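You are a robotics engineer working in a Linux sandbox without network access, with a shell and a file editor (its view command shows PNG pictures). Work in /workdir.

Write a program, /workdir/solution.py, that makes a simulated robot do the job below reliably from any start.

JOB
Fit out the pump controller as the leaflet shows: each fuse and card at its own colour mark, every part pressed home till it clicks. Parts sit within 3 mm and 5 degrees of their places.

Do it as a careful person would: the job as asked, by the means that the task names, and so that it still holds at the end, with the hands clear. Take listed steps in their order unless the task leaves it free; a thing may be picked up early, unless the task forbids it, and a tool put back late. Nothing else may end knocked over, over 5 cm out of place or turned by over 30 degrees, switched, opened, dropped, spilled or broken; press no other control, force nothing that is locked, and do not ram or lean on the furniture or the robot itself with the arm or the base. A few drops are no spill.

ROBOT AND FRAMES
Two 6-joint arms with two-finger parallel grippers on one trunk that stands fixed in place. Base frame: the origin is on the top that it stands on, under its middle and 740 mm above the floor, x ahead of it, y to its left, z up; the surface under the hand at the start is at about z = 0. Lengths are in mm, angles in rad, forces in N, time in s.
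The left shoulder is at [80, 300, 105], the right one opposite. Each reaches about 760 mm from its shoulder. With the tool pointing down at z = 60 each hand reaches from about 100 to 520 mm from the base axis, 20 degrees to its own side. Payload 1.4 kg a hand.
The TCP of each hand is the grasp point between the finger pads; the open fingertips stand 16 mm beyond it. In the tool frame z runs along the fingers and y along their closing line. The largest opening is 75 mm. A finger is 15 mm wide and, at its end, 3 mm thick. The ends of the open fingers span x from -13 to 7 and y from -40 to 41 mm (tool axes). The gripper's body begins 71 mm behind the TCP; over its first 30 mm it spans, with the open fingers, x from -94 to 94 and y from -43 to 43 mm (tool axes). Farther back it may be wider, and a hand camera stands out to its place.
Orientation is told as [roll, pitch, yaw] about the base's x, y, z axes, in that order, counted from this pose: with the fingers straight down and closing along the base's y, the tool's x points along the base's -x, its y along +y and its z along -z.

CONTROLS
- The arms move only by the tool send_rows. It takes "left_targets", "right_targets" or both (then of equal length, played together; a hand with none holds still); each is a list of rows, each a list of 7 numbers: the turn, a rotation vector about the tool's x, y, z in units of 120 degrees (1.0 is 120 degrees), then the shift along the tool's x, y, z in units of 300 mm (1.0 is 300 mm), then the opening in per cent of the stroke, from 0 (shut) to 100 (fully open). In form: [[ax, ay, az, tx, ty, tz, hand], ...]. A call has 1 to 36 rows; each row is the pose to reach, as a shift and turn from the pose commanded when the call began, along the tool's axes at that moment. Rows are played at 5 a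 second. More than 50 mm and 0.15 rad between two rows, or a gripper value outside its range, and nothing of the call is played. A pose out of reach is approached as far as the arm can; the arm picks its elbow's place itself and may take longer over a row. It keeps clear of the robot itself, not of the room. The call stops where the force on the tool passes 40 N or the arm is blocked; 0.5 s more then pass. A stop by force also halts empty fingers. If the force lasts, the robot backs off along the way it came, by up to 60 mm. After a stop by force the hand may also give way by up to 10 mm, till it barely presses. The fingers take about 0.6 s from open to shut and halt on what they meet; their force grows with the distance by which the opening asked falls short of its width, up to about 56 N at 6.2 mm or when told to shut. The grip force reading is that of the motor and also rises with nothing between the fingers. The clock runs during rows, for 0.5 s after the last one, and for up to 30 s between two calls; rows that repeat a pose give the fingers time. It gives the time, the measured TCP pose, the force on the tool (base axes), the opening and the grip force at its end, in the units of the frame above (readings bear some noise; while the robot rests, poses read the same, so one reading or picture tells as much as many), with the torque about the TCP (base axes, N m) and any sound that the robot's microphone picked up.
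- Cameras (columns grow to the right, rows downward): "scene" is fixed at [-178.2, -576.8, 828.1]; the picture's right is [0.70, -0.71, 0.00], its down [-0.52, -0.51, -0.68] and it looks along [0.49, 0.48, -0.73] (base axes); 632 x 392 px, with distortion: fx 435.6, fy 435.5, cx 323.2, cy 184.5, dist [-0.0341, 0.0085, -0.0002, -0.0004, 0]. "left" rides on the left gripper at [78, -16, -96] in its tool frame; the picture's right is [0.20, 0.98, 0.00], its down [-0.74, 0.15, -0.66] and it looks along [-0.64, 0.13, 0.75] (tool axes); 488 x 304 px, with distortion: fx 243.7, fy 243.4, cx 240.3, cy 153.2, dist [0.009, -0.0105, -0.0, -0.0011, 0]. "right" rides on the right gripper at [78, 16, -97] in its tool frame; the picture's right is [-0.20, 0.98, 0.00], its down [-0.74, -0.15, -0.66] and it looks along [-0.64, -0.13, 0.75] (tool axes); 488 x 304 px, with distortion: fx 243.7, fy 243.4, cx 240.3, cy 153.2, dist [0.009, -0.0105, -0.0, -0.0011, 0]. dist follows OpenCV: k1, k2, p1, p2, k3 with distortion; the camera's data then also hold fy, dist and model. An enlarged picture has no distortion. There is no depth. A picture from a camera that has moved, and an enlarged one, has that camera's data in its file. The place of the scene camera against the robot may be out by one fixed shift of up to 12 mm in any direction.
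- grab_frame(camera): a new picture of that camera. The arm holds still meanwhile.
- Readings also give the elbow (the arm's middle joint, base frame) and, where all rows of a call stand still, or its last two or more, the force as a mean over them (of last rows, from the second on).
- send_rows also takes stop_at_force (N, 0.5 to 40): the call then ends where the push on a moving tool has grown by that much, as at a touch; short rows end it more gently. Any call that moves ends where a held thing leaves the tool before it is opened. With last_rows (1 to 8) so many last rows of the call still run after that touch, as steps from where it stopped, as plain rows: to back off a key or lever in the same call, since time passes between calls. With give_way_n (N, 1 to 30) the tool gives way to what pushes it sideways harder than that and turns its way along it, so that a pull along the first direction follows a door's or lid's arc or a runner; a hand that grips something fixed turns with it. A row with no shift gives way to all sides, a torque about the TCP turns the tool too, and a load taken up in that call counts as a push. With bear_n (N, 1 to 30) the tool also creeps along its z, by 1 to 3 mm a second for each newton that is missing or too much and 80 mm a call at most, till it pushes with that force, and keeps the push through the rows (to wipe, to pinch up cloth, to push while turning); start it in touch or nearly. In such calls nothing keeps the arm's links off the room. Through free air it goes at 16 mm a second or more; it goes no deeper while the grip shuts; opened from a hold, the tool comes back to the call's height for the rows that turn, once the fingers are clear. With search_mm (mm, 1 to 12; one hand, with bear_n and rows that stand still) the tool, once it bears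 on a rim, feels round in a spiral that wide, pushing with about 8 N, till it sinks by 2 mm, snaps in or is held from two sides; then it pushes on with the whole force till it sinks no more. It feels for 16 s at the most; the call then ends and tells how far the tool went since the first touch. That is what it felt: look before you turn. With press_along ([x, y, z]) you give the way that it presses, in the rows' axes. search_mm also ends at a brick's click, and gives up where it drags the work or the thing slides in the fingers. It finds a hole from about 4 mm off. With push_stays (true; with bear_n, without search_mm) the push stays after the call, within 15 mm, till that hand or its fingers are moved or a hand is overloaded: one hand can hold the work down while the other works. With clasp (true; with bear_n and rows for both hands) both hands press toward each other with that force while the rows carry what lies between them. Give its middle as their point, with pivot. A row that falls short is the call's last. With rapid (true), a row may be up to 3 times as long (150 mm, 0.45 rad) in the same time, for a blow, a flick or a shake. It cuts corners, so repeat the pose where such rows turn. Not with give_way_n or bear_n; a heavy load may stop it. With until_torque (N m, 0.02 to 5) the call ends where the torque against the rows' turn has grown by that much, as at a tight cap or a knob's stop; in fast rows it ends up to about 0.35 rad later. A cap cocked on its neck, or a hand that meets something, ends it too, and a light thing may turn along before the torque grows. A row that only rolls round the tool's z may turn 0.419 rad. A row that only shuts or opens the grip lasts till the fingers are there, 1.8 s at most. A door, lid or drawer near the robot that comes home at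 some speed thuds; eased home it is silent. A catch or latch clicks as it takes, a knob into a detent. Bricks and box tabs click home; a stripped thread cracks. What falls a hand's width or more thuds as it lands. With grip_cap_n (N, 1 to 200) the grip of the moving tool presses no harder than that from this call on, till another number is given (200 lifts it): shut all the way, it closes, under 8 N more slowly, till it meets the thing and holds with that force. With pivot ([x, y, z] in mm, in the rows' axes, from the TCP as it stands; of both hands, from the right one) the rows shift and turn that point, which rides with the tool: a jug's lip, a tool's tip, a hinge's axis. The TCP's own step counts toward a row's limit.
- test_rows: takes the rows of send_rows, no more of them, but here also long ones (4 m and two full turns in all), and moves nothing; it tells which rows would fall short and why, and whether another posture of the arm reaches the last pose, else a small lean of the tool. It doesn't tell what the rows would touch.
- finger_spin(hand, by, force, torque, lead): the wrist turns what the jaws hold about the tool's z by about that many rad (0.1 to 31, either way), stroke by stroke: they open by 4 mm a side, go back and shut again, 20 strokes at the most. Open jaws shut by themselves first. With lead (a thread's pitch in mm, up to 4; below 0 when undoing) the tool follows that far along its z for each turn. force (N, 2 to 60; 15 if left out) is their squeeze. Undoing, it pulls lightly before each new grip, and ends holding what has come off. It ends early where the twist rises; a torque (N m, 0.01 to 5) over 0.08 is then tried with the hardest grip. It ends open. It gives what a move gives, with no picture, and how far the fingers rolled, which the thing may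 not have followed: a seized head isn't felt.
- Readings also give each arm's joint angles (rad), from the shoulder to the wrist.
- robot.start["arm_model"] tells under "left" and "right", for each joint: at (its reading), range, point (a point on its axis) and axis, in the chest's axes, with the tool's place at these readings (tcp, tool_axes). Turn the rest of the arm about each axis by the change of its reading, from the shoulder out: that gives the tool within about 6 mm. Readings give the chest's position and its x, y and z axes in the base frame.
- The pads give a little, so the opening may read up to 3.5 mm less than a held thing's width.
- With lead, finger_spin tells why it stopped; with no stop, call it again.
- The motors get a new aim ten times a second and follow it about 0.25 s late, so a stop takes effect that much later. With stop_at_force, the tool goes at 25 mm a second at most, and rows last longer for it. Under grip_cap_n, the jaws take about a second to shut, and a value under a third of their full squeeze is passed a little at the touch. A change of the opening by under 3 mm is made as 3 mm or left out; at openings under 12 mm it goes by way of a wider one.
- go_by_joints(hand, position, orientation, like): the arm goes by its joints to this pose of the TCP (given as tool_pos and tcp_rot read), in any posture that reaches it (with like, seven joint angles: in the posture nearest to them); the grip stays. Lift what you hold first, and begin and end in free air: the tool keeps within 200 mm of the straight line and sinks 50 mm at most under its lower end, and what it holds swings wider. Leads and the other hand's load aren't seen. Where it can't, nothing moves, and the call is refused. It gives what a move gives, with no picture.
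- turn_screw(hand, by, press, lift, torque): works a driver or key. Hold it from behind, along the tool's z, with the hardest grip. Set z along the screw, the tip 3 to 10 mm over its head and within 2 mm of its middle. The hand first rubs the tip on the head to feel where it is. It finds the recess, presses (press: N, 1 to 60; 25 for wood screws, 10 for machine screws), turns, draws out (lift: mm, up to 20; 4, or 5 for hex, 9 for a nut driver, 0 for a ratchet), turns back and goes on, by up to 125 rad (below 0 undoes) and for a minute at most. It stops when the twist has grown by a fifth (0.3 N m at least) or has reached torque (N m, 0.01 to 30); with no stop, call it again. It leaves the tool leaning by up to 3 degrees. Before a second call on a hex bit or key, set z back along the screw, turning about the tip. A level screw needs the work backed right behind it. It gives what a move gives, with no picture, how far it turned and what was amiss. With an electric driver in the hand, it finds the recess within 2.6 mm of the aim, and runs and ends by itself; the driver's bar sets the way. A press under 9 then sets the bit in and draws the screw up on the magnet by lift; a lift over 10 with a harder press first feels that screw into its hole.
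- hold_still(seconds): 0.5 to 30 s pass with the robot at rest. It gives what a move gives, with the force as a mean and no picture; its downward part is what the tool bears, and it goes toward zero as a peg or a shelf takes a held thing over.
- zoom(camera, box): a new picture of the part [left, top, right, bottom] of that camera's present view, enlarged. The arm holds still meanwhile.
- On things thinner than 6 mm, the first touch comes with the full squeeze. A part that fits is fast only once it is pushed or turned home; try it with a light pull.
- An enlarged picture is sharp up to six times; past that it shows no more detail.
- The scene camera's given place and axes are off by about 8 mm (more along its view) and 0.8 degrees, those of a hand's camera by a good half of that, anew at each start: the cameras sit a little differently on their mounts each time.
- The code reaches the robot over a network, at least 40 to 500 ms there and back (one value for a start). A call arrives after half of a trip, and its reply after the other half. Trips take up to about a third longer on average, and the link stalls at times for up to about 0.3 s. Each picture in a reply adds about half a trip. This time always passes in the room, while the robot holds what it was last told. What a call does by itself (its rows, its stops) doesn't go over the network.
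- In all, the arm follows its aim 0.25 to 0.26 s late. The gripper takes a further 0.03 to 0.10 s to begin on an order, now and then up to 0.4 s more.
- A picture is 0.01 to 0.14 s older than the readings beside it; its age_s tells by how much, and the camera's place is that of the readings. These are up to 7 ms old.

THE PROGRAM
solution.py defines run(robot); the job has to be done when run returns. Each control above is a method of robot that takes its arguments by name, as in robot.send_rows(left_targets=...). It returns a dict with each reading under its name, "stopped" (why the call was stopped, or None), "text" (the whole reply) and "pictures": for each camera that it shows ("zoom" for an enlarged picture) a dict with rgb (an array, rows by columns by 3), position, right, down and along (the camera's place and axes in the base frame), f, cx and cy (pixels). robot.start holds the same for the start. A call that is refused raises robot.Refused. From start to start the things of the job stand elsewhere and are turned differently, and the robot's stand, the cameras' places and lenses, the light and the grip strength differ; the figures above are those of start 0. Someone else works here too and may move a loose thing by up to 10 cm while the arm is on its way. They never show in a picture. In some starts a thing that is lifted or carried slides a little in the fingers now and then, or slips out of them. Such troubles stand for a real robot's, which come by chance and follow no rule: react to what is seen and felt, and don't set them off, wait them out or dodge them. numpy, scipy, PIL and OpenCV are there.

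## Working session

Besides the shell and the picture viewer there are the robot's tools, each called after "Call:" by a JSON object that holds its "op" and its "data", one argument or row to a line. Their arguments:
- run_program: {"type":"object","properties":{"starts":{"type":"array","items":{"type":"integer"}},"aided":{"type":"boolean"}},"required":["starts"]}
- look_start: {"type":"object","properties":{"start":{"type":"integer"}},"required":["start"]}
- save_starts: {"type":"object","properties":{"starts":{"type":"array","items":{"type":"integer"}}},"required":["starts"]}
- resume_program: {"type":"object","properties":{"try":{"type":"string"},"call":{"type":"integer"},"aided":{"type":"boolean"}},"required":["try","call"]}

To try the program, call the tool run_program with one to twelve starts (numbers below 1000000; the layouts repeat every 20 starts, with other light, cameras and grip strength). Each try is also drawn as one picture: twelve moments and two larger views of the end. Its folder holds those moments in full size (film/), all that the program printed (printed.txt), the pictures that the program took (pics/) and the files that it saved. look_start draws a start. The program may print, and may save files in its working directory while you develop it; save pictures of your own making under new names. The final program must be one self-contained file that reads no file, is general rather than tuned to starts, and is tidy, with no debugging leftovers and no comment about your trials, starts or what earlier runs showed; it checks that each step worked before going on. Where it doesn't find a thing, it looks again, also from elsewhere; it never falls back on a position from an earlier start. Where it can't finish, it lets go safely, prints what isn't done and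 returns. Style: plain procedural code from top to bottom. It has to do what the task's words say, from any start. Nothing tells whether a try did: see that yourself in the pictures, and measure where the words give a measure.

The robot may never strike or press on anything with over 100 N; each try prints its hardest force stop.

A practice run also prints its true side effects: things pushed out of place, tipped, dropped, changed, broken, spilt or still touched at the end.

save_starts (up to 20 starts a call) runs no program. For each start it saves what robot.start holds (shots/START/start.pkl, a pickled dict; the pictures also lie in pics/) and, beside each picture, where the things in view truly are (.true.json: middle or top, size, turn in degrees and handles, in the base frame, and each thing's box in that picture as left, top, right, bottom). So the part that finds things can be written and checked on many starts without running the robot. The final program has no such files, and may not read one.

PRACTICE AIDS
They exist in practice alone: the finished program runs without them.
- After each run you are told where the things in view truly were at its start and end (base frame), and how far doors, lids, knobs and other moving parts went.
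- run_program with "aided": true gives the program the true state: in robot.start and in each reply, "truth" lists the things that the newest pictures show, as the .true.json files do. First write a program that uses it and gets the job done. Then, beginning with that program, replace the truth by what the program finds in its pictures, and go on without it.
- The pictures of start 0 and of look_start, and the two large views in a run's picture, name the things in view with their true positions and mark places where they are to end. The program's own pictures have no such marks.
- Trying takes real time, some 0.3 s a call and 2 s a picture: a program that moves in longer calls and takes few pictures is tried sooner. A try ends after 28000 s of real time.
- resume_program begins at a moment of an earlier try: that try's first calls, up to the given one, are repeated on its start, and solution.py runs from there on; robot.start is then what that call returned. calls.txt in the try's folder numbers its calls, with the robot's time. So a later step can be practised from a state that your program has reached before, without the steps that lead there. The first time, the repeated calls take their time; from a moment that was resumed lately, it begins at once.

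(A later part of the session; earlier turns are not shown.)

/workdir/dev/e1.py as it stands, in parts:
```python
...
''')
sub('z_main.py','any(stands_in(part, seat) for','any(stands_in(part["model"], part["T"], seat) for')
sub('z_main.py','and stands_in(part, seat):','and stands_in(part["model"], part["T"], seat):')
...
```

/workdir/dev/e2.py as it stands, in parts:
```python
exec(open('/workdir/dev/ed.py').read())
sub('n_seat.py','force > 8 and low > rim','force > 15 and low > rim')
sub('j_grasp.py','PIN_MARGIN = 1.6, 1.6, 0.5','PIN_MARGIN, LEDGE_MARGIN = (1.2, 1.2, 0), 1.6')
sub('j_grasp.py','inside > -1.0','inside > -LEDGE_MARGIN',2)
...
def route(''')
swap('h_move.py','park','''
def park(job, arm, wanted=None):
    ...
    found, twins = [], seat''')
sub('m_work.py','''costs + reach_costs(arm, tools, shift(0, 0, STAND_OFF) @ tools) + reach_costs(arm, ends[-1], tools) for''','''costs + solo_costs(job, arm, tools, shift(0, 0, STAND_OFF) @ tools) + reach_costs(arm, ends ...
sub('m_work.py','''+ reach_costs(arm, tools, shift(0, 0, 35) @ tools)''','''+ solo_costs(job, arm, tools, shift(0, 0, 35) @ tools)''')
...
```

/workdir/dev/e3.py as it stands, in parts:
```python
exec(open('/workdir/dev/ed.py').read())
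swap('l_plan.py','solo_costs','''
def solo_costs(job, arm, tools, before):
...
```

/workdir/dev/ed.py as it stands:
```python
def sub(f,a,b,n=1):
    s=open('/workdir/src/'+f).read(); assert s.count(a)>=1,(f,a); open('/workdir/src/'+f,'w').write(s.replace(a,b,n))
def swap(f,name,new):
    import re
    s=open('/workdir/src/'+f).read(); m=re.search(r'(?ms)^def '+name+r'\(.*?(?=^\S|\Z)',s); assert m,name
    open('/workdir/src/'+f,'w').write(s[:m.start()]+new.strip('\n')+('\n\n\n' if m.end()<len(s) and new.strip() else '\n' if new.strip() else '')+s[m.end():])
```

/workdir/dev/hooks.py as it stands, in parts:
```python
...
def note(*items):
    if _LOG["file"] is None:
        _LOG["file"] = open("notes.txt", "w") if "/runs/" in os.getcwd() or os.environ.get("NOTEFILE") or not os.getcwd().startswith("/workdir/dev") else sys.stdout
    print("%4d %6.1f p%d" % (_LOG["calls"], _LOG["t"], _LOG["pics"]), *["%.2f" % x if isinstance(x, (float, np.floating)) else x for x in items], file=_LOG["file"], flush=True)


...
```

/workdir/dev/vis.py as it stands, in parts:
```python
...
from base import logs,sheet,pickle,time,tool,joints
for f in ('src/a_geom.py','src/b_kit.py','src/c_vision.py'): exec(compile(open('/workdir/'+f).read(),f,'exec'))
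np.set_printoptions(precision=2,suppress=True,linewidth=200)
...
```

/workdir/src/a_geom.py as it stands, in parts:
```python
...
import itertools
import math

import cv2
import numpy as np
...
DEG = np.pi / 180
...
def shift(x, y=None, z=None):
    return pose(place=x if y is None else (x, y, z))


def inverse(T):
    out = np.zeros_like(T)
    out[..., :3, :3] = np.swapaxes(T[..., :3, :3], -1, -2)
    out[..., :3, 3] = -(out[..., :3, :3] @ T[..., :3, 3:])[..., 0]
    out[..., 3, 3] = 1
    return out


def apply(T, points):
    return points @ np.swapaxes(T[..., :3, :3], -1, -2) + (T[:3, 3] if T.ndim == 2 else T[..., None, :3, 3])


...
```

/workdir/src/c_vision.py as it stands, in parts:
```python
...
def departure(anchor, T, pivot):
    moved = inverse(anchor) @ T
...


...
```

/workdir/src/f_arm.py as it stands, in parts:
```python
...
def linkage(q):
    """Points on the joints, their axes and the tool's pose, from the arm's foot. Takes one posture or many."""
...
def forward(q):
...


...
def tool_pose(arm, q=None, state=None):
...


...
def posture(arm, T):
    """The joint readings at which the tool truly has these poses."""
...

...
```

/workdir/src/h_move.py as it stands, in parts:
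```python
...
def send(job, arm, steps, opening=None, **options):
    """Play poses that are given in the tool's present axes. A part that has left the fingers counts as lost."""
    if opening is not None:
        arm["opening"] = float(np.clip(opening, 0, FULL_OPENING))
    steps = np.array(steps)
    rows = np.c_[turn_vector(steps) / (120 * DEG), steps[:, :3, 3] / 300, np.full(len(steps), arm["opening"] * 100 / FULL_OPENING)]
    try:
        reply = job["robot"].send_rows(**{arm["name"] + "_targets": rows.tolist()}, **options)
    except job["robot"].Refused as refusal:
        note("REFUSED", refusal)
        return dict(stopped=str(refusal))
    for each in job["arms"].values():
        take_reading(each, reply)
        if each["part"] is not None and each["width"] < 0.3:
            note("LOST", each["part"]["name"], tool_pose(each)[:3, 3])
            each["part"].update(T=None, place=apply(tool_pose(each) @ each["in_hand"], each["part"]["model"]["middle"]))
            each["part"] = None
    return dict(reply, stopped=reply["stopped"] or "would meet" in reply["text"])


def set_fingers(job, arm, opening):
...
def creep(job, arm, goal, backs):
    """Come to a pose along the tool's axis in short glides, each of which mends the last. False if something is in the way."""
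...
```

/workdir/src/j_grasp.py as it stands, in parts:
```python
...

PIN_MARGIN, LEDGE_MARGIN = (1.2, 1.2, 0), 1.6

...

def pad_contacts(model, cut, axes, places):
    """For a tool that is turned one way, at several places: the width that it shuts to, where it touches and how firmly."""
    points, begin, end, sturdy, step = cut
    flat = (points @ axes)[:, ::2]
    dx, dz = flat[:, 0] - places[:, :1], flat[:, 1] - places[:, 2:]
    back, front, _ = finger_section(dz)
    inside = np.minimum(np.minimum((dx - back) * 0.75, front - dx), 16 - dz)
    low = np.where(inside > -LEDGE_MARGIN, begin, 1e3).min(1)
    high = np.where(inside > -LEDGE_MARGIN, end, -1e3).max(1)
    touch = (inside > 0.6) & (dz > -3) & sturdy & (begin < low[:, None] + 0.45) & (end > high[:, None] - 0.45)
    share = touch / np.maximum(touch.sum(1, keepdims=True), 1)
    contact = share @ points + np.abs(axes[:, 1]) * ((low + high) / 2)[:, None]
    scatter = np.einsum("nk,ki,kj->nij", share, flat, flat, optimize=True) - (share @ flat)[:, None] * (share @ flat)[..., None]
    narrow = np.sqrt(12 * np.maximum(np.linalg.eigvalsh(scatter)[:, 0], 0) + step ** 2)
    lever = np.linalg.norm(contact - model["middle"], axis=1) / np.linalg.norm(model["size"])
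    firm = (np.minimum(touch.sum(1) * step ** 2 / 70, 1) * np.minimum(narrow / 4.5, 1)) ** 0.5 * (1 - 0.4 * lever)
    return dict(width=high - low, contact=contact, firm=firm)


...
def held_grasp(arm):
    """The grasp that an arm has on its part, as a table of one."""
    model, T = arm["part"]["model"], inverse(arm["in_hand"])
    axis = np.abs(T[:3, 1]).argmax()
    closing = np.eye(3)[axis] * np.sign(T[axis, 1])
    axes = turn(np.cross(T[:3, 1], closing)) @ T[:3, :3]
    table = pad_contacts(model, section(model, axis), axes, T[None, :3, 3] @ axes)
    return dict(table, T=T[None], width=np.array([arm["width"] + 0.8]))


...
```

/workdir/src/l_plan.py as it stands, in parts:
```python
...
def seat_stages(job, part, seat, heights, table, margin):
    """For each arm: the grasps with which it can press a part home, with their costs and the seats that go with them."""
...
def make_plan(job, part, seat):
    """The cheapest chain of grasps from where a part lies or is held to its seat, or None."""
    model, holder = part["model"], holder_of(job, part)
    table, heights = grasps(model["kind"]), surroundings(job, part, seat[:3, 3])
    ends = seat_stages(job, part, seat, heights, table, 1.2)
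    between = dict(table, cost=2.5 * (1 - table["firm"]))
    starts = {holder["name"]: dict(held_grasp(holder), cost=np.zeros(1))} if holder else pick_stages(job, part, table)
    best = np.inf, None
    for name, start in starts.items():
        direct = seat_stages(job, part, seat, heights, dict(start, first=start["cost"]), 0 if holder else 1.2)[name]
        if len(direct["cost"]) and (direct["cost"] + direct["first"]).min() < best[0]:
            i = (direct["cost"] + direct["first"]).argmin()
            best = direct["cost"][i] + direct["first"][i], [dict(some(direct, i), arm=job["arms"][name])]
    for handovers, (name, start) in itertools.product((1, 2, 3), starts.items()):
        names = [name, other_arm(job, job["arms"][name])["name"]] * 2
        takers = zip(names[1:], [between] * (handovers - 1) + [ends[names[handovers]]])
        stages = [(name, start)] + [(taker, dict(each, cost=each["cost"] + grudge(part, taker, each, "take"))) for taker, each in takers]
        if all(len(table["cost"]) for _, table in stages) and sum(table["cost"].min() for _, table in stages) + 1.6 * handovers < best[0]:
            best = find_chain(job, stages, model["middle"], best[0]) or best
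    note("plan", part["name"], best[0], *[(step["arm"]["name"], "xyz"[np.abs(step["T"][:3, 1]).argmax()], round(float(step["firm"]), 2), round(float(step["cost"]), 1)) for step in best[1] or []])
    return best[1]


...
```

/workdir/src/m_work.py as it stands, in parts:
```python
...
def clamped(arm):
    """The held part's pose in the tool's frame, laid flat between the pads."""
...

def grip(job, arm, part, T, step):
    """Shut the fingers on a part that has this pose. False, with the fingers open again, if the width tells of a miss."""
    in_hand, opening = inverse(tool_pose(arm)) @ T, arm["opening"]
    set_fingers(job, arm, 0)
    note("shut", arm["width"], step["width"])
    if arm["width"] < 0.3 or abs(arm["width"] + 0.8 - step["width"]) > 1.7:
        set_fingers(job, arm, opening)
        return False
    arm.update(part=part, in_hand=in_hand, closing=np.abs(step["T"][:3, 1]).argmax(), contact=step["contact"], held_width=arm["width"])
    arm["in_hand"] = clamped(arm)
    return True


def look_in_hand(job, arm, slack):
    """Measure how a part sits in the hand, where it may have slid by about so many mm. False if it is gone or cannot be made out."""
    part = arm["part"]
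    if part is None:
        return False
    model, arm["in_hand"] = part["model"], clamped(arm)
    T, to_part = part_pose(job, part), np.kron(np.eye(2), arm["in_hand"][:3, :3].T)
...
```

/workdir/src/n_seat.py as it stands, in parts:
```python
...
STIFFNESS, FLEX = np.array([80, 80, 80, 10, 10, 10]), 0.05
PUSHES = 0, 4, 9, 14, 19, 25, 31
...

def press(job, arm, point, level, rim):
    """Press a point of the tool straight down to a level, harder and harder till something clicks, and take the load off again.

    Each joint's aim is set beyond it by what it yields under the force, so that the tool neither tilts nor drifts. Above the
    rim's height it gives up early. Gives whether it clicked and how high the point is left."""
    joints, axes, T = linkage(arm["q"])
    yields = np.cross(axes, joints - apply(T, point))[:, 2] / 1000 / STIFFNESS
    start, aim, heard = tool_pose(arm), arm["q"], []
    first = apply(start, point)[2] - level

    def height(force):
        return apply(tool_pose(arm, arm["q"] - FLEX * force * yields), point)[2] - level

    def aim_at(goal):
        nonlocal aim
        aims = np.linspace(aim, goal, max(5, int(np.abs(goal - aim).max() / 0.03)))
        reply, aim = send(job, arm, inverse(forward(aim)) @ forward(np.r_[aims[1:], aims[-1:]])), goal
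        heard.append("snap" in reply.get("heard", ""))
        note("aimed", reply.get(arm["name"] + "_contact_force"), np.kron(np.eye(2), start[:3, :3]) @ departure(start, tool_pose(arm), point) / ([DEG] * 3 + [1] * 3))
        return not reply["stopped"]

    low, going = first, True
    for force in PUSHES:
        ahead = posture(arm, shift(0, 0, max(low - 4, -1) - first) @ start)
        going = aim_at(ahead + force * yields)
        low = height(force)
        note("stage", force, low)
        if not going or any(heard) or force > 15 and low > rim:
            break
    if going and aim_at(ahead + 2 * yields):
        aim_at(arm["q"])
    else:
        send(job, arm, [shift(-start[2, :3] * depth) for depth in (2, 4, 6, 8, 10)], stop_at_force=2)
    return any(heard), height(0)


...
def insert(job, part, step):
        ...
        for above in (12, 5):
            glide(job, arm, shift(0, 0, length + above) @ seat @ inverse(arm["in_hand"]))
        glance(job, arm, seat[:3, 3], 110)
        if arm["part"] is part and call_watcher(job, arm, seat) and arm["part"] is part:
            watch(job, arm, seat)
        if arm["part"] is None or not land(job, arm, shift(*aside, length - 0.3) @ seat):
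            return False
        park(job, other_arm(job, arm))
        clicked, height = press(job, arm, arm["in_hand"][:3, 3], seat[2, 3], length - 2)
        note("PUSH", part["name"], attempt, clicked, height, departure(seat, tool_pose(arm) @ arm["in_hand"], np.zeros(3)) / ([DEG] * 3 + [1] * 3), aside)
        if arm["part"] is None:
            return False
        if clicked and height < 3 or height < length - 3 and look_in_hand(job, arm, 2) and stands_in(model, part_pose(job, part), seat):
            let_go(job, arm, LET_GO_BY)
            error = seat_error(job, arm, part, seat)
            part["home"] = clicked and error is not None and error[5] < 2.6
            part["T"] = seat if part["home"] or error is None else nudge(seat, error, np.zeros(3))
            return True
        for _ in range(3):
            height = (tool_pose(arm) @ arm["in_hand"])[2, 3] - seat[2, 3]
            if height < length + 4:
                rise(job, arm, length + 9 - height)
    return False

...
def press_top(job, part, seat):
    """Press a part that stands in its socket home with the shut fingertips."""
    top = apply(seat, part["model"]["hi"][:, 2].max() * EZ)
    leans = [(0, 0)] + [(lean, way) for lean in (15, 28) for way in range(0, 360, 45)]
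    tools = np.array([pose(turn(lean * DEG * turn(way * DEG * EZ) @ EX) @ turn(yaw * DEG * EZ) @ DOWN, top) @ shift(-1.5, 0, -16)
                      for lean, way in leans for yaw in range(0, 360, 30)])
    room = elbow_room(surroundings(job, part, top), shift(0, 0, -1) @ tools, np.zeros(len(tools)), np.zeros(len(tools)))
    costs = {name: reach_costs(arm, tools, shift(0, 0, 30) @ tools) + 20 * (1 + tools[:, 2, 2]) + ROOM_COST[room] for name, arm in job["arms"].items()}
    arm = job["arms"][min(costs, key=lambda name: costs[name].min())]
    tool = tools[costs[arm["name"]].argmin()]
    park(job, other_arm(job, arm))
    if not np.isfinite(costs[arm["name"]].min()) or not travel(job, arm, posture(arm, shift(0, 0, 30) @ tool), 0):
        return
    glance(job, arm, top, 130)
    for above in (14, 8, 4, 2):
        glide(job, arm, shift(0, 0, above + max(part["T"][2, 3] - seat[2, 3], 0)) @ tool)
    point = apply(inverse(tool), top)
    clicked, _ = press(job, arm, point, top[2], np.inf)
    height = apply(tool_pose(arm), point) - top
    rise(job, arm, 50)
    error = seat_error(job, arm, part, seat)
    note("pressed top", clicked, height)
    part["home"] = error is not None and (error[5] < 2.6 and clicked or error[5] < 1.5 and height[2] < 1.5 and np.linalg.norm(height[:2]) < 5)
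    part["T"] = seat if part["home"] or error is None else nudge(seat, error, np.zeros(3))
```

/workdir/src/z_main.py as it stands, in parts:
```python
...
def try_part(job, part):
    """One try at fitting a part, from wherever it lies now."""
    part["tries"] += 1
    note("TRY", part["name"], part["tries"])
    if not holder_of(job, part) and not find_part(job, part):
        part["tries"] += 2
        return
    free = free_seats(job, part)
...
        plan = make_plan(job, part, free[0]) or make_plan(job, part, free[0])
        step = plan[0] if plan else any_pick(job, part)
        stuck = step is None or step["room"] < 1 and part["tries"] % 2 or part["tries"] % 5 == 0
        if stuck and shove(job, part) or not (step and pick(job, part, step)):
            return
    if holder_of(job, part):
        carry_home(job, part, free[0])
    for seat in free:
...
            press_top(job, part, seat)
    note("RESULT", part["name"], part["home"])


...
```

```bash
cd /workdir; cat > dev/e4.py <<'E'
exec(open('/workdir/dev/ed.py').read())
sub('h_move.py','''A part that has left the fingers counts as lost."""''','''A part that has left the fingers counts as lost.

    A snap tells that the part at hand has clicked home, a pop that it has come out again."""''')
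sub('h_move.py','''    return dict(reply, stopped=''','''    for sound in re.findall("snap|pop", reply.get("heard") or ""):
        job["at_hand"]["latched"] = sound == "snap"
    return dict(reply, stopped=''')
sub('a_geom.py','import math\n','import math\nimport re\n')
sub('z_main.py','''    part["tries"] += 1
    note("TRY"''','''    job["at_hand"] = part
    part["tries"] += 1
    note("TRY"''')
swap('n_seat.py','press','''
def press(job, arm, point, level, rim):
    """Press a point of the tool straight down to a level, harder and harder till the part at hand clicks, and take the load off.

    Each joint's aim is set beyond it by what it yields under the force, so that the tool neither tilts nor drifts. It gives up
    early if the point stays over the rim's height. Returns how high over the level the point is left."""
    joints, axes, T = linkage(arm["q"])
    yields = np.cross(axes, joints - apply(T, point))[:, 2] / 1000 / STIFFNESS
    start, aim, part = tool_pose(arm), arm["q"], job["at_hand"]
    first = apply(start, point)[2] - level

    def height(force):
        return apply(tool_pose(arm, arm["q"] - FLEX * force * yields), point)[2] - level

    def aim_at(goal):
        nonlocal aim
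        aims = np.linspace(aim, goal, max(5, int(np.abs(goal - aim).max() / 0.015)))
        reply, aim = send(job, arm, inverse(forward(aim)) @ forward(np.r_[aims[1:], aims[-1:]])), goal
        note("aimed", reply.get(arm["name"] + "_contact_force"), np.kron(np.eye(2), start[:3, :3]) @ departure(start, tool_pose(arm), point) / ([DEG] * 3 + [1] * 3))
        return not reply["stopped"]

    low = first
    for force in PUSHES:
        ahead = posture(arm, shift(0, 0, max(low - 4, -1) - first) @ start)
        going = aim_at(ahead + force * yields)
        low = height(force)
        note("stage", force, low)
        if not going or part["latched"] or force > 15 and low > rim:
            break
    if going and aim_at(ahead + (force + 3 * part["latched"]) * yields) and aim_at(ahead + 3 * yields):
        aim_at(arm["q"])
    else:
        send(job, arm, [shift(-start[2, :3] * depth) for depth in (2, 4, 6, 8, 10)], stop_at_force=2)
    return height(0)
''')
sub('n_seat.py','''        clicked, height = press(job, arm, arm["in_hand"][:3, 3], seat[2, 3], length - 2)
        note("PUSH", part["name"], attempt, clicked, height,''','''        part["latched"] = False
        height = press(job, arm, arm["in_hand"][:3, 3], seat[2, 3], length - 2)
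        if not part["latched"] and height < length - 3:
            height = press(job, arm, arm["in_hand"][:3, 3], seat[2, 3], length - 2)
        note("PUSH", part["name"], attempt, part["latched"], height,''')
sub('n_seat.py','''        if clicked and height < 3 or height''','''        if part["latched"] or height''')
sub('n_seat.py','''            part["home"] = clicked and error is not None and error[5] < 2.6''','''            part["home"] = part["latched"] and error is not None and error[5] < 2.6''')
sub('n_seat.py','''    clicked, _ = press(job, arm, point, top[2], np.inf)
''','''    was_latched, part["latched"] = part["latched"], False
    press(job, arm, point, top[2], np.inf)
''')
sub('n_seat.py','''    note("pressed top", clicked, height)
    part["home"] = error is not None and (error[5] < 2.6 and clicked or error[5] < 1.5 and height[2] < 1.5 and np.linalg.norm(height[:2]) < 5)
''','''    note("pressed top", part["latched"], height)
    part["latched"] |= was_latched
    down = part["tries"] > 3 and height[2] < 1.5 and np.linalg.norm(height[:2]) < 5
    part["home"] = error is not None and (part["latched"] and error[5] < 2.6 or down and error[5] < 1.5)
''')
sub('j_grasp.py','PIN_MARGIN, LEDGE_MARGIN = (1.2, 1.2, 0), 1.6','PIN_MARGIN, LEDGE_MARGIN = (1.2, 1.2, 0), 2.0')
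sub('j_grasp.py','def pad_contacts(model, cut, axes, places):','def pad_contacts(model, cut, axes, places, margin):')
sub('j_grasp.py','inside > -LEDGE_MARGIN','inside > -margin',2)
sub('j_grasp.py','pad_contacts(model, cut, axes, places)\n','pad_contacts(model, cut, axes, places, LEDGE_MARGIN)\n')
sub('j_grasp.py','T[None, :3, 3] @ axes)','T[None, :3, 3] @ axes, -0.6)')
swap('m_work.py','grip','''
def grip(job, arm, part, T, step):
    """Shut the fingers on a part that has this pose; if they catch on something wider, once more a little less deep.

    False, with the fingers open again, if the width tells of a miss."""
    opening = arm["opening"]
    for last in (False, True):
        tool = tool_pose(arm)
        set_fingers(job, arm, 0)
        note("shut", arm["width"], step["width"])
        excess = arm["width"] + 0.8 - step["width"]
        if arm["width"] > 0.3 and abs(excess) < 1.7:
            arm.update(part=part, in_hand=inverse(tool) @ T, closing=np.abs(step["T"][:3, 1]).argmax(), contact=step["contact"], held_width=arm["width"])
            arm["in_hand"] = clamped(arm)
            return True
        set_fingers(job, arm, opening)
        if last or excess < 0 or not creep(job, arm, T @ step["T"] @ shift(0, 0, -1.3), (7,)):
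            return False
''')
sub('l_plan.py','''    for name, start in starts.items():
        direct = seat_stages(job, part, seat, heights, dict(start, first=start["cost"]), 0 if holder else 1.2)[name]
''','''    for (name, start), (margin, extra) in itertools.product(starts.items(), ((0, 0), (-1.5, 4)) if holder else ((1.2, 0),)):
        direct = seat_stages(job, part, seat, heights, dict(start, first=start["cost"] + extra), margin)[name]
''')
E
python dev/e4.py; grep -n "new_job" -A8 src/i_look.py | head -12; grep -n '"heard"\|bear_n' dev/sim.py | head
```

```text
296:def new_job(robot):
297-    start = robot.start
298-    stand = find_kit(start)
299-    lenses = {name: dict(f=start["pictures"][name]["f"], c=np.array([start["pictures"][name][key] for key in ("cx", "cy")])) for name in SIDES}
300-    return dict(robot=robot, stand=stand, arms={name: new_arm(name, start, stand) for name in SIDES}, lenses=lenses, chance=np.random.default_rng(1),
301-                parts=[dict(name=name, model=MODELS[name], T=None, place=None, home=False, tries=0, doubts=0, failures=[], leads=[], refuted=[]) for name in ORDER])
302-
303-
304-def calibrate(job):
18:    def send_rows(s,bear_n=None,press_along=None,stop_at_force=None,**k):
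25:                if bear_n:
36:                    if len(R)>8 and not bear_n and s.rng.random()<s.slip: p['held']={}; s.w[h]=0; s.drop(p); note('sim slip')
```

```bash
cd /workdir && wc -l src/* && grep -n "latched\|at_hand" src/*.py && cat build.py && cat dev/hooks.py
```

```text
    63 src/a_geom.py
    88 src/b_kit.py
   274 src/c_vision.py
    75 src/d_parts.py
   277 src/e_find.py
   148 src/f_arm.py
   185 src/g_space.py
   115 src/h_move.py
   323 src/i_look.py
   101 src/j_grasp.py
   185 src/k_survey.py
   208 src/l_plan.py
   249 src/m_work.py
   184 src/n_seat.py
    78 src/z_main.py
  2553 total
src/h_move.py:27:        job["at_hand"]["latched"] = sound == "snap"
src/n_seat.py:75:    start, aim, part = tool_pose(arm), arm["q"], job["at_hand"]
src/n_seat.py:94:        if not going or part["latched"] or force > 15 and low > rim:
src/n_seat.py:96:    if going and aim_at(ahead + (force + 3 * part["latched"]) * yields) and aim_at(ahead + 3 * yields):
src/n_seat.py:132:        part["latched"] = False
src/n_seat.py:134:        if not part["latched"] and height < length - 3:
src/n_seat.py:136:        note("PUSH", part["name"], attempt, part["latched"], height, departure(seat, tool_pose(arm) @ arm["in_hand"], np.zeros(3)) / ([DEG] * 3 + [1] * 3), aside)
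src/n_seat.py:139:        if part["latched"] or height < length - 3 and look_in_hand(job, arm, 2) and stands_in(model, part_pose(job, part), seat):
src/n_seat.py:142:            part["home"] = part["latched"] and error is not None and error[5] < 2.6
src/n_seat.py:175:    was_latched, part["latched"] = part["latched"], False
src/n_seat.py:180:    note("pressed top", part["latched"], height)
src/n_seat.py:181:    part["latched"] |= was_latched
src/n_seat.py:183:    part["home"] = error is not None and (part["latched"] and error[5] < 2.6 or down and error[5] < 1.5)
src/z_main.py:32:    job["at_hand"] = part
import sys,glob,re
main=sys.argv[1] if len(sys.argv)>1 else None
files=sorted(f for f in glob.glob('/workdir/src/*.py') )
s='\n\n'.join(open(f).read() for f in files)
if main=='final':
    s=re.sub(r'(?m)^ *(note|snap)\(.*\n','',s)
else:
    s='import os\nos.environ["OPENBLAS_NUM_THREADS"]=os.environ["OMP_NUM_THREADS"]="1"\n'+s
    for m in sys.argv[1:]: s+='\n\n'+open(m).read()
    s+=open('/workdir/dev/hooks.py').read()
open('/workdir/solution.py','w').write(s); compile(s,'solution.py','exec'); print(len(s.splitlines()),'lines')


# ---- development hooks
import pickle, time, sys, os, traceback, resource
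np.set_printoptions(precision=2, suppress=True, linewidth=200)
_LOG = dict(calls=0, t=0.0, file=None, pics=0, truth={}, wall=time.time())


def note(*items):
    if _LOG["file"] is None:
        _LOG["file"] = open("notes.txt", "w") if "/runs/" in os.getcwd() or os.environ.get("NOTEFILE") or not os.getcwd().startswith("/workdir/dev") else sys.stdout
    print("%4d %6.1f p%d" % (_LOG["calls"], _LOG["t"], _LOG["pics"]), *["%.2f" % x if isinstance(x, (float, np.floating)) else x for x in items], file=_LOG["file"], flush=True)


class Logged:
    def __init__(self, robot):
        self.robot, self.start, self.Refused = robot, robot.start, robot.Refused
        self.file = open("log.pk", "wb")
        pickle.dump(robot.start, self.file)

    def __getattr__(self, name):
        def call(**k):
            if _LOG["t"] > _LOG.get("limit", 3000):
                raise TimeoutError("dev limit")
            r = getattr(self.robot, name)(**k)
            _LOG["calls"] += 1
            _LOG["t"] = r.get("time_s", _LOG["t"])
            _LOG["pics"] += name == "zoom"
            for t in r.get("truth", []):
                _LOG["truth"][t["name"], tuple(t["centre"])] = t
            pickle.dump((name, k, {a: b for a, b in r.items() if a != "pictures"}), self.file)
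            self.file.flush()
            if r.get("stopped") and "stop_at_force" not in k:
                note("STOPPED", r["stopped"][:110])
            if r.get("heard"):
                note("HEARD", r["heard"])
            for key in r:
                if "leant" in key or "out of reach" in key:
                    note("WARN", key)
            return r
        return call


def keep(name, thing):
    pickle.dump(thing, open(name + ".pk", "wb"))


def slim(view):
    out = {k: v for k, v in view.items() if k in ("rgb", "f", "c", "camera", "up", "fixed", "riders")}
    out["gain"] = view["image"].mean((0, 1)) / (view["rgb"].mean((0, 1)) / 255)
    out["robot"] = [({k: m[k] for k in ("lo", "hi", "colour")}, T) for m, T in view["robot"]]
    out["n"] = _LOG["pics"]
    return out


def snap(tag, view, model, T):
    local = inverse(view["camera"]) @ T
    im = view["rgb"].copy()
    for u, v in outline(view, staged(dict(model, riders=view["riders"]), local, placed(view["things"], view["camera"])), 0, 5)["pixels"]:
        cv2.circle(im, (int(u + .5), int(v + .5)), 1, (255, 255, 0), -1)
    os.makedirs("snaps", exist_ok=True)
    cv2.imwrite("snaps/%03d_%s.jpg" % (_LOG["pics"], tag), im[..., ::-1])
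    with open("views.pk", "ab") as f:
        out = slim(view); out["rgb"] = cv2.imencode(".png", out["rgb"])[1]
        pickle.dump((tag, next(k for k in MODELS if MODELS[k] is model), T, out, [(next(k for k in MODELS if MODELS[k] is m), P) for m, P in view["things"] if "kind" in m]), f)


_run = run


def run(robot):
    try:
        _run(Logged(robot))
    except TimeoutError:
        note("time limit")
    except Exception:
        note(traceback.format_exc())
        print(traceback.format_exc()[-600:])
    note("cpu", time.process_time(), "wall", time.time() - _LOG["wall"], "MB", resource.getrusage(resource.RUSAGE_SELF).ru_maxrss / 1024)
```

```bash
cd /workdir && cat src/i_look.py src/z_main.py
```

```text
# ---------------------------------------------------------------- taking pictures

HAND_PICTURE = np.array([488.0, 304.0])
LINK_MASKS = (solid(block("hidden", 0, 0, 88, 214, 0, 8) + block("hidden", 4, 0, 100, 90, 0, 140)),
              solid(block("hidden", 132, 0, 360, 104, -50, 50)), solid(block("hidden", 126, 0, 350, 104, -50, 105)),
              solid([("hidden", (-115, -50, -290), (0, 50, -81))]), solid([("hidden", HAND_BOXES[2, 0], HAND_BOXES[2, 1])]))
STAND_MASK = solid(block("hidden", -15, 20, 120, 120, 0, 90))


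def view_of(picture):
    image = cv2.GaussianBlur(picture["rgb"].astype(np.float32) / 255, (0, 0), 0.7)
    return dict(rgb=picture["rgb"], image=image, f=picture["f"], c=np.array([picture["cx"], picture["cy"]]))


def set_camera(view, camera):
    view.update(camera=camera, up=camera[2, :3])


def robot_masks(job, arm, margin, bare=None):
    """The robot's own body, as it may show in this arm's camera; one arm's hand may be left bare."""
    things = [(STAND_MASK, arm["stand"])]
    for each in job["arms"].values():
        base, T = base_pose(each, each["state"]), tool_pose(each)
        q = each["q"] + each["state"][6:12]
        points = linkage(q)[0]
        things += [(LINK_MASKS[0], each["stand"] @ each["foot"])]
        things += [(hand_mask(round(each["width"] * 2) / 2, margin if each is arm else 4), T)] * (each is not bare)
        things += [(LINK_MASKS[i], base @ pose(spun(2, q[0]) @ spun(1, q[1:i + 1].sum()), points[i])) for i in (1, 2)[:2 - (each is arm)]]
        things += [(mask, T) for mask in LINK_MASKS[3:] if each is not arm]
    return things


def part_pose(job, part):
    for arm in job["arms"].values():
        if arm["part"] is part:
            return tool_pose(arm) @ arm["in_hand"]
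    return part["T"]


def other_parts(job, *but):
    return [(part["model"], part_pose(job, part)) for part in job["parts"] if part["T"] is not None and all(part is not each for each in but)]


def finger_line(view, T, width):
    """Points on the fingers' contours that the hand's camera sees."""
    eye, points, ways = inverse(T)[:3, 3], [], []
    z = -FINGER_DEPTH[:8]
    back, front, thick = finger_section(z)
    for side in (-1, 1):
        runs = [np.c_[front, side * (width / 2 + thick), z][1:], np.array([(7, side * (width / 2 + y), 16) for y in (0.3, 1.4)])]
        if width > 10 and width / 2 - side * eye[1] > 8:
            runs.append(np.c_[np.r_[5, back], side * (width / 2 + 2.33 * np.maximum(-np.r_[16, z], 0) / 34), np.r_[16, z]][::-1])
        for run in runs:
            for a, b in zip(run, run[1:]):
                points += [a + (b - a) * share for share in (0.15, 0.38, 0.62, 0.85)]
                ways += [unit(b - a) * side] * 4
    points = np.array(points)
    pixels = project(view, apply(T, points))
    across = unit(project(view, apply(T, points + 0.1 * np.array(ways))) - pixels)[:, ::-1] * (1, -1)
    return dict(points=points, pixels=pixels, across=across, change=np.full(points.shape, 0.35))


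def measure_mount(job, arm):
    """Find where the camera sits on the hand, from the fingertips at three openings."""
    shots = []
    for opening in (75, 42, 15):
        send(job, arm, [np.eye(4)] * 3, opening)
        shots.append((picture_of(job, arm, np.array([245, 138]), np.array([250, 156])), arm["width"]))

    def seen(state):
        return inverse(mount_pose(arm, state))

    anchor, H = sensitivity(arm, seen, TIP)
    offsets, contrast = np.array(list(itertools.product(np.arange(-14, 14.1, 1.4), repeat=3))), 0
    for view, width in shots:
        contour = finger_line(view, anchor, width)
        light = np.log(cv2.GaussianBlur(view["image"], (0, 0), 1.5).max(2) + 0.05)
        pixels = project(view, apply(anchor, contour["points"] + offsets[:, None]))
        step = sample(light, pixels + contour["across"] * 4) - sample(light, pixels - contour["across"] * 4)
        contrast = contrast + np.clip(step, -0.5, 0.5).sum((1, 2))
    T, prior = anchor @ shift(offsets[contrast.argmax()]), np.linalg.inv(H @ arm["doubt"] @ H.T)
    for reach in (6, 4, 3, 2, 2):
        contours = [finger_line(view, T, width) for view, width in shots]
        rows = np.concatenate([edge_rows(view, T, contour, TIP) for (view, _), contour in zip(shots, contours)])
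        offset, clear = np.concatenate([match_edges(view, contour, reach) for (view, _), contour in zip(shots, contours)], 1)
        step, info = robust_step(rows, offset, clear ** 2, reach, prior, departure(anchor, T, TIP))
        T = nudge(T, step, TIP)
    support = np.mean(clear * np.exp(-0.5 * (offset - rows @ step) ** 2))
    note("mount", arm["name"], support, departure(anchor, T, TIP))
    if support > 0.35:
        learn(arm, seen, TIP, dict(T=T, info=info))
    return support > 0.35


def locate(job, arm, view, model=KIT):
    """Fit the kit, or the board alone, to a picture and teach the arm's filter with it."""
    def seen(state):
        return inverse(tool_pose(arm, state=state) @ mount_pose(arm, state))

    forget(arm)
    pivot = apply(tool_pose(arm), TIP)
    anchor, H = sensitivity(arm, seen, pivot)
    doubt = H @ arm["doubt"] @ H.T
    set_camera(view, inverse(anchor))
    others = placed(robot_masks(job, arm, 1.5) + other_parts(job), view["camera"])
    blur = view["f"] * (np.sqrt(np.trace(doubt[:3, :3])) + np.sqrt(np.trace(doubt[3:, 3:])) / 200)
    T, reach = anchor, int(np.clip(2 * blur, 3, 12))
    if blur > 6 and view["f"] < 300:
        T = inverse(best_turn(view, [(KIT, anchor)] + others, min(13, 2 * blur / view["f"] / DEG))) @ anchor
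    reaches = [r for r in (12, 9, 6, 4) if r <= reach] + [3, 2, 2]
    fit = fit_edges([(view, np.eye(4), others)], model, T, np.linalg.inv(doubt), reaches, pivot, anchor)
    step = departure(anchor, fit["T"], pivot)
    good = fit["support"] > 0.36 and fit["count"] > (25 if arm["fixes"] else 300) and step @ np.linalg.solve(doubt, step) < 150
    note("fix", arm["name"], good, fit["support"], fit["count"], blur, step[:3] / DEG, step[3:])
    if good:
        learn(arm, seen, pivot, fit)
        arm.update(fixes=arm["fixes"] + 1, misses=0)
    elif fit["count"] > 200:
        arm["misses"] += 1
        arm["doubt"] = arm["doubt"] + np.diag(KIT_SLIP ** 2) * (4 ** min(arm["misses"] - 1, 3) - 1)
    set_camera(view, inverse(seen(arm["state"])))
    return good


def balance(arm, view, things):
    """Take the camera's colour cast out of a picture; the mat tells the cast."""
    if len(arm["hues"]) < 9 and view["fixed"]:
        pixels = pixel_grid(view, 9)
        pixels = pixels[cast(view, placed(things, view["camera"]), pixels)["colour"] == MAT]
        if len(pixels) > 100:
            hue = np.median(sample(view["image"], pixels[:, None])[:, 0], 0) / ALBEDO[MAT]
            arm["hues"].append(hue / hue.mean())
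    if arm["hues"]:
        view["image"] = view["image"] / np.median(arm["hues"], 0).astype(np.float32)


def picture_of(job, arm, middle=HAND_PICTURE / 2, size=HAND_PICTURE):
    return view_of(job["robot"].zoom(camera=arm["name"], box=np.r_[middle - size / 2, middle + size / 2].tolist())["pictures"]["zoom"])


def glance(job, arm, place=None, span=None, fix=True):
    """A picture by a hand's camera, whole or enlarged round a place; the kit in it tells the arm where it is."""
    size, middle = HAND_PICTURE, HAND_PICTURE / 2
    if place is not None:
        lens, spot = job["lenses"][arm["name"]], apply(inverse(tool_pose(arm) @ mount_pose(arm)), place)
        size = HAND_PICTURE * np.clip(span * lens["f"] / max(spot[2], 30) / HAND_PICTURE[1], 1 / 6, 1)
        middle = np.clip(project(lens, spot), size / 2, HAND_PICTURE - size / 2)
    view = picture_of(job, arm, middle, size)
    model = BOARD if place is not None and (np.abs(place[:2]) < BOARD_SIZE / 2).all() else KIT
    view["fixed"] = fix and (locate(job, arm, view, model) or place is not None and locate(job, arm, picture_of(job, arm), model))
    set_camera(view, tool_pose(arm) @ mount_pose(arm))
    return view


def photograph(job, arm, place=None, span=None, subjects=(), fix=True):
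    """A picture that is ready for finding parts in it. If the other hand holds the subject, its fingers ride with that."""
    view, other = glance(job, arm, place, span, fix), other_arm(job, arm)
    holder = other if any(other["part"] is part for part in subjects) else None
    view["robot"] = robot_masks(job, arm, 1.5 if place is None else 0.6, holder)
    view["things"] = [(KIT, np.eye(4))] + view["robot"] + other_parts(job, *subjects)
    view["riders"] = [(hand_mask(round(holder["width"] * 2) / 2, 0.6), inverse(holder["in_hand"]))] if holder else []
    balance(arm, view, view["things"])
    background(view, view["things"], [(hand_mask(round(holder["width"]), 5), tool_pose(holder))] if holder else [])
    return view


def find_kit(start):
    """The robot's frame in the kit's frame, roughly, from the scene camera."""
    picture = start["pictures"]["scene"]
    camera = camera_pose(picture)
    K = np.array([[picture["f"], 0, picture["cx"]], [0, picture.get("fy", picture["f"]), picture["cy"]], [0, 0, 1]])
    image = cv2.undistort(picture["rgb"], K, np.array(picture.get("dist", np.zeros(5)), float))
    view = view_of(dict(picture, rgb=image))
    x, y = np.meshgrid(np.arange(-116, 206, 8.0), np.arange(-380, 381, 8.0))
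    above = dict(f=2000.0, c=np.zeros(2), up=-EZ)
    hit = cast(above, [(KIT, pose(DOWN, (0, 0, 2000)))], np.c_[-x.ravel(), y.ravel()])
    points, wanted = np.c_[x.ravel(), y.ravel(), 2000 - hit["depth"]], tones(shaded(above, hit))
    tone = tones(cv2.GaussianBlur(view["image"], (0, 0), 1.0))
    tone -= np.median(tone.reshape(-1, 3), 0) - tones(ALBEDO[TABLE] * 0.85)
    best = np.array([330.0, 0, 0])
    for spans, counts, skip in (((80, 440, 0.2), (9, 45, 5), 5), ((14, 14, 0.06), (8, 8, 7), 1)):
        places = best + np.array(list(itertools.product(*map(np.linspace, np.negative(spans), spans, counts))))
        kits = inverse(camera) @ np.array([pose(turn(yaw * EZ), (a, b, 0)) for a, b, yaw in places])
        seen = sample(tone, project(view, apply(kits, points[::skip])))
        bare = np.exp(-0.5 * ((seen - tones(ALBEDO[TABLE]))[..., :2] ** 2).sum(2))
        best = places[(np.exp(-0.25 * ((seen - wanted[::skip]) ** 2).sum(2)) - bare).sum(1).argmax()]
    return inverse(pose(turn(best[2] * EZ), (best[0], best[1], 0)))


def in_sight(job, arm, cameras, points):
    """For each camera pose and point: pixels per mm on the bench there, or 0 where the shut fingers or the frame hide it."""
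    lens = job["lenses"][arm["name"]]
    local = apply(inverse(cameras), points)
    u, v = np.moveaxis(project(lens, local), -1, 0)
    tip = project(lens, apply(inverse(mount_pose(arm)), TIP))
    free = (u > 25) & (u < 463) & (v > 22) & (v < 250) & (v < tip[1] - 25 + 1.1 * np.abs(u - tip[0])) & (local[..., 2] > 60)
    distance = np.linalg.norm(local, axis=-1)
    return free * lens["f"] / distance * (cameras[..., 2, 3, None] / distance) ** 1.5


def lookouts(job, arm, count, heights):
    """Random postures from which the camera looks down on the bench."""
    chance = job["chance"]
    q = chance.uniform((-1.5, -2.5, 0.6, 0.2, -1.1, -1.95), (1.5, -0.6, 2.5, 1.72, 1.1, 1.95), (count, 6))
    T = tool_pose(arm, q)
    cameras = T @ mount_pose(arm)
    keep = (cameras[:, 2, 3] > heights[0]) & (cameras[:, 2, 3] < heights[1]) & (cameras[:, 2, 2] < -0.7)
    keep[keep] = lowest_point(arm, T[keep]) > TRAVEL_HEIGHT + (10 if arm["fixes"] else 40)
    other = other_arm(job, arm)
    keep[keep] = np.minimum(room_gap(arm, q[keep]), arms_gap(arm, q[keep], other, tucked(0.3 * SIDES[other["name"]])) - 40) > 25
    return q[keep], cameras[keep]


def first_fix(job, arm):
    """Look at the backplane till the arm knows where it is."""
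    board = np.array(list(itertools.product(range(-90, 91, 30), range(-240, 241, 40), [20])), float)
    q, cameras = lookouts(job, arm, 30000, (220, 320))
    worth = in_sight(job, arm, cameras, board).sum(1)
    for _ in range(8):
        best = worth.argmax()
        if travel(job, arm, q[best], 0):
            glance(job, arm)
        worth = worth * (1 - 0.5 * np.exp(-np.sum((q - q[best]) ** 2, 1)))
        if arm["fixes"] >= 3:
            return True
    return arm["fixes"] > 0


def sweep(job, spots, times):
    """Pictures that show each spot on the bench so many times, as far as the arms can."""
    options = [(arm, *lookouts(job, arm, 40000, (150, 260))) for arm in job["arms"].values()]
    quality = np.clip((np.concatenate([in_sight(job, arm, cameras, spots) for arm, _, cameras in options]) - 0.45) / 0.55, 0, 1)
    choices = [(arm, each) for arm, q, _ in options for each in q]
    wanted, chosen, views = np.full(len(spots), float(times)), [], []
    while len(chosen) < 30:
        gain = np.minimum(quality, wanted).sum(1)
        best = gain.argmax()
        if gain[best] < max(0.012 * len(spots), 0.2):
            break
        chosen.append(choices[best])
        wanted = np.maximum(wanted - quality[best], 0)
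        quality[[arm is choices[best][0] and np.abs(q - choices[best][1]).max() < 0.3 for arm, q in choices]] = 0
    for arm in job["arms"].values():
        stops = [q for owner, q in chosen if owner is arm]
        if stops:
            park(job, other_arm(job, arm))
        while stops:
            q = stops.pop(int(np.argmin([np.linalg.norm(stop - arm["q"]) for stop in stops])))
            if travel(job, arm, q, 0):
                views.append(photograph(job, arm))
    return views


SIGHT_LINES = np.array([turn(bearing * DEG * EZ) @ turn(slope * DEG * EY) @ -EZ for slope in (12, 30, 46, 60) for bearing in range(0, 360, 30)])
SIGHT_AXES = np.array([[facing(way) @ turn(spin * DEG * EZ) @ turn(-0.3 * EX) for spin in range(0, 360, 20)] for way in SIGHT_LINES])


def shown_shares(things, model, T, points):
    """For each line of sight: the share of some points of a part that other things do not hide."""
    shares, lens = [], dict(f=1000.0, c=np.zeros(2))
    for way in SIGHT_LINES:
        scene = placed([(model, T)] + things, pose(facing(way), apply(T, model["middle"]) - 200 * way))
        shares.append(np.mean(cast(lens, scene, project(lens, apply(scene[0][1], points * 0.99)))["thing"] == 0))
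    return np.array(shares)


def viewpoints(job, place, costs):
    """Arms, postures and lines of sight for a close look at a place, the best first. Costs rate the lines for each arm."""
    found = []
    for name, distance in itertools.product(costs, (200, 260)):
        arm, cameras = job["arms"][name], np.tile(np.eye(4), SIGHT_AXES.shape[:2] + (1, 1))
        cameras[..., :3, :3], cameras[..., :3, 3] = SIGHT_AXES, place - distance * SIGHT_LINES[:, None]
        T = cameras @ inverse(mount_pose(arm))
        q = posture(arm, T)
        cost = costs[name][:, None] + 0.3 * np.abs(q - arm["q"]).max(-1) + distance / 100
        cost[(joint_room(q) < 0.03) | (lowest_point(arm, T) < TRAVEL_HEIGHT - 3) | (np.minimum(room_gap(arm, q), own_gap(arm, q)) < 14)] = np.inf
        found += [(cost[i, j], arm, q[i, j], SIGHT_LINES[i]) for i, j in zip(*np.nonzero(cost < cost.min(1, keepdims=True) + 0.15))]
    return [each[1:] for each in sorted(found, key=lambda each: each[0])]


def close_look(job, part, place, taken, rivals):
    """An enlarged picture of a part near a place, from another side than the lines of sight taken; its own is added to them."""
    model, T = part["model"], shift(place - part["model"]["middle"]) if part["T"] is None else part["T"]
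    cost = 2 * (1 + SIGHT_LINES[:, 2]) + sum(4 * np.exp(-np.sum((SIGHT_LINES - way) ** 2, 1) / 0.5) for way in taken)
    cost -= 4 * shown_shares([(KIT, np.eye(4)), (STAND_MASK, job["stand"])] + other_parts(job, part, *rivals), model, T, model["skin"][::3])
    for arm, q, way in viewpoints(job, place, dict.fromkeys(SIDES, cost))[:12:3]:
        other = other_arm(job, arm)
        if (np.linalg.norm(balls(other, other["q"]) - place + way * np.arange(0, 201, 40)[:, None, None], axis=2) < BALL_RADII + 35).any():
            park(job, other)
        if travel(job, arm, q, 0):
            taken.append(way)
            return photograph(job, arm, place, np.linalg.norm(model["size"]) * 1.2 + 25, [part] + rivals)
    return None


def new_job(robot):
    start = robot.start
    stand = find_kit(start)
    lenses = {name: dict(f=start["pictures"][name]["f"], c=np.array([start["pictures"][name][key] for key in ("cx", "cy")])) for name in SIDES}
    return dict(robot=robot, stand=stand, arms={name: new_arm(name, start, stand) for name in SIDES}, lenses=lenses, chance=np.random.default_rng(1),
                parts=[dict(name=name, model=MODELS[name], T=None, place=None, home=False, tries=0, doubts=0, failures=[], leads=[], refuted=[]) for name in ORDER])


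def calibrate(job):
    for arm in job["arms"].values():
        park(job, arm)
    for arm in job["arms"].values():
        for _ in range(3):
            if measure_mount(job, arm):
                break
            travel(job, arm, job["chance"].permutation(lookouts(job, arm, 5000, (180, 260))[0])[0])
        if not first_fix(job, arm):
            return False
        arm["stand"] = shift((tool_pose(arm) - arm["foot"] @ forward(arm["q"]))[:3, 3] * (1, 1, 0))
        park(job, arm)
    job["stand"] = shift(np.mean([arm["stand"][:3, 3] for arm in job["arms"].values()], 0))
    for arm in job["arms"].values():
        arm["stand"] = job["stand"]
    return True


def bench_spots():
    return np.array(list(itertools.product(range(-225, 206, 30), range(-515, 486, 30), [15])), float)
# ---------------------------------------------------------------- the job

TRIES = 10


def free_seats(job, part):
    taken = [other["T"][:3, 3] for other in job["parts"] if other["home"] and other["name"] == part["name"]]
    return [seat for seat in seats(part["name"]) if all(np.linalg.norm(seat[:3, 3] - place) > 5 for place in taken)]


def carry_home(job, part, seat):
    """Bring a held part to its seat, through as many hands as it takes. If that fails, it is laid down."""
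    for _ in range(12):
        arm = holder_of(job, part)
        plan = arm and look_in_hand(job, arm, 1.5) and (make_plan(job, part, seat) or make_plan(job, part, seat))
        if not plan:
            break
        if len(plan) > 1:
            hand_over(job, part, plan[0], plan[1])
        elif insert(job, part, plan[0]):
            return
        else:
            blame(part, "seat", plan[0])
            park(job, other_arm(job, arm))
            break
    if holder_of(job, part):
        put_down(job, holder_of(job, part))


def try_part(job, part):
    """One try at fitting a part, from wherever it lies now."""
    job["at_hand"] = part
    part["tries"] += 1
    note("TRY", part["name"], part["tries"])
    if not holder_of(job, part) and not find_part(job, part):
        part["tries"] += 2
        return
    free = free_seats(job, part)
    if not holder_of(job, part) and not any(stands_in(part["model"], part["T"], seat) for seat in free):
        plan = make_plan(job, part, free[0]) or make_plan(job, part, free[0])
        step = plan[0] if plan else any_pick(job, part)
        stuck = step is None or step["room"] < 1 and part["tries"] % 2 or part["tries"] % 5 == 0
        if stuck and shove(job, part) or not (step and pick(job, part, step)):
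            return
    if holder_of(job, part):
        carry_home(job, part, free[0])
    for seat in free:
        if not part["home"] and not holder_of(job, part) and part["T"] is not None and stands_in(part["model"], part["T"], seat):
            press_top(job, part, seat)
    note("RESULT", part["name"], part["home"])


def fit_parts(job):
    """Go through the leaflet's steps. Within a step, what lies on top goes first and what gave trouble goes last."""
    def rank(part):
        return part["tries"], 0 if part["T"] is None else -apply(part["T"], part["model"]["middle"])[2]

    for kind in dict.fromkeys(MODELS[name]["kind"] for name in ORDER):
        if kind == "cooler" and not job["parts"][ORDER.index("processor")]["home"]:
            continue
        while waiting := [part for part in job["parts"] if part["model"]["kind"] == kind and not part["home"] and part["tries"] < TRIES]:
            try_part(job, min(waiting, key=rank))


def run(robot):
    job = new_job(robot)
    if not calibrate(job):
        print("Not done: the controller was not found; nothing was touched.")
        return
    spots = bench_spots()
    spot_parts(job, sweep(job, spots[(np.abs(spots[:, :2]) > (70, 130)).any(1)], 2))
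    fit_parts(job)
    for arm in job["arms"].values():
        if arm["part"] is not None:
            put_down(job, arm)
        park(job, arm)
    left = [part["name"] for part in job["parts"] if not part["home"]]
    print("Not fitted: " + ", ".join(left) if left else "All parts are fitted.")
```

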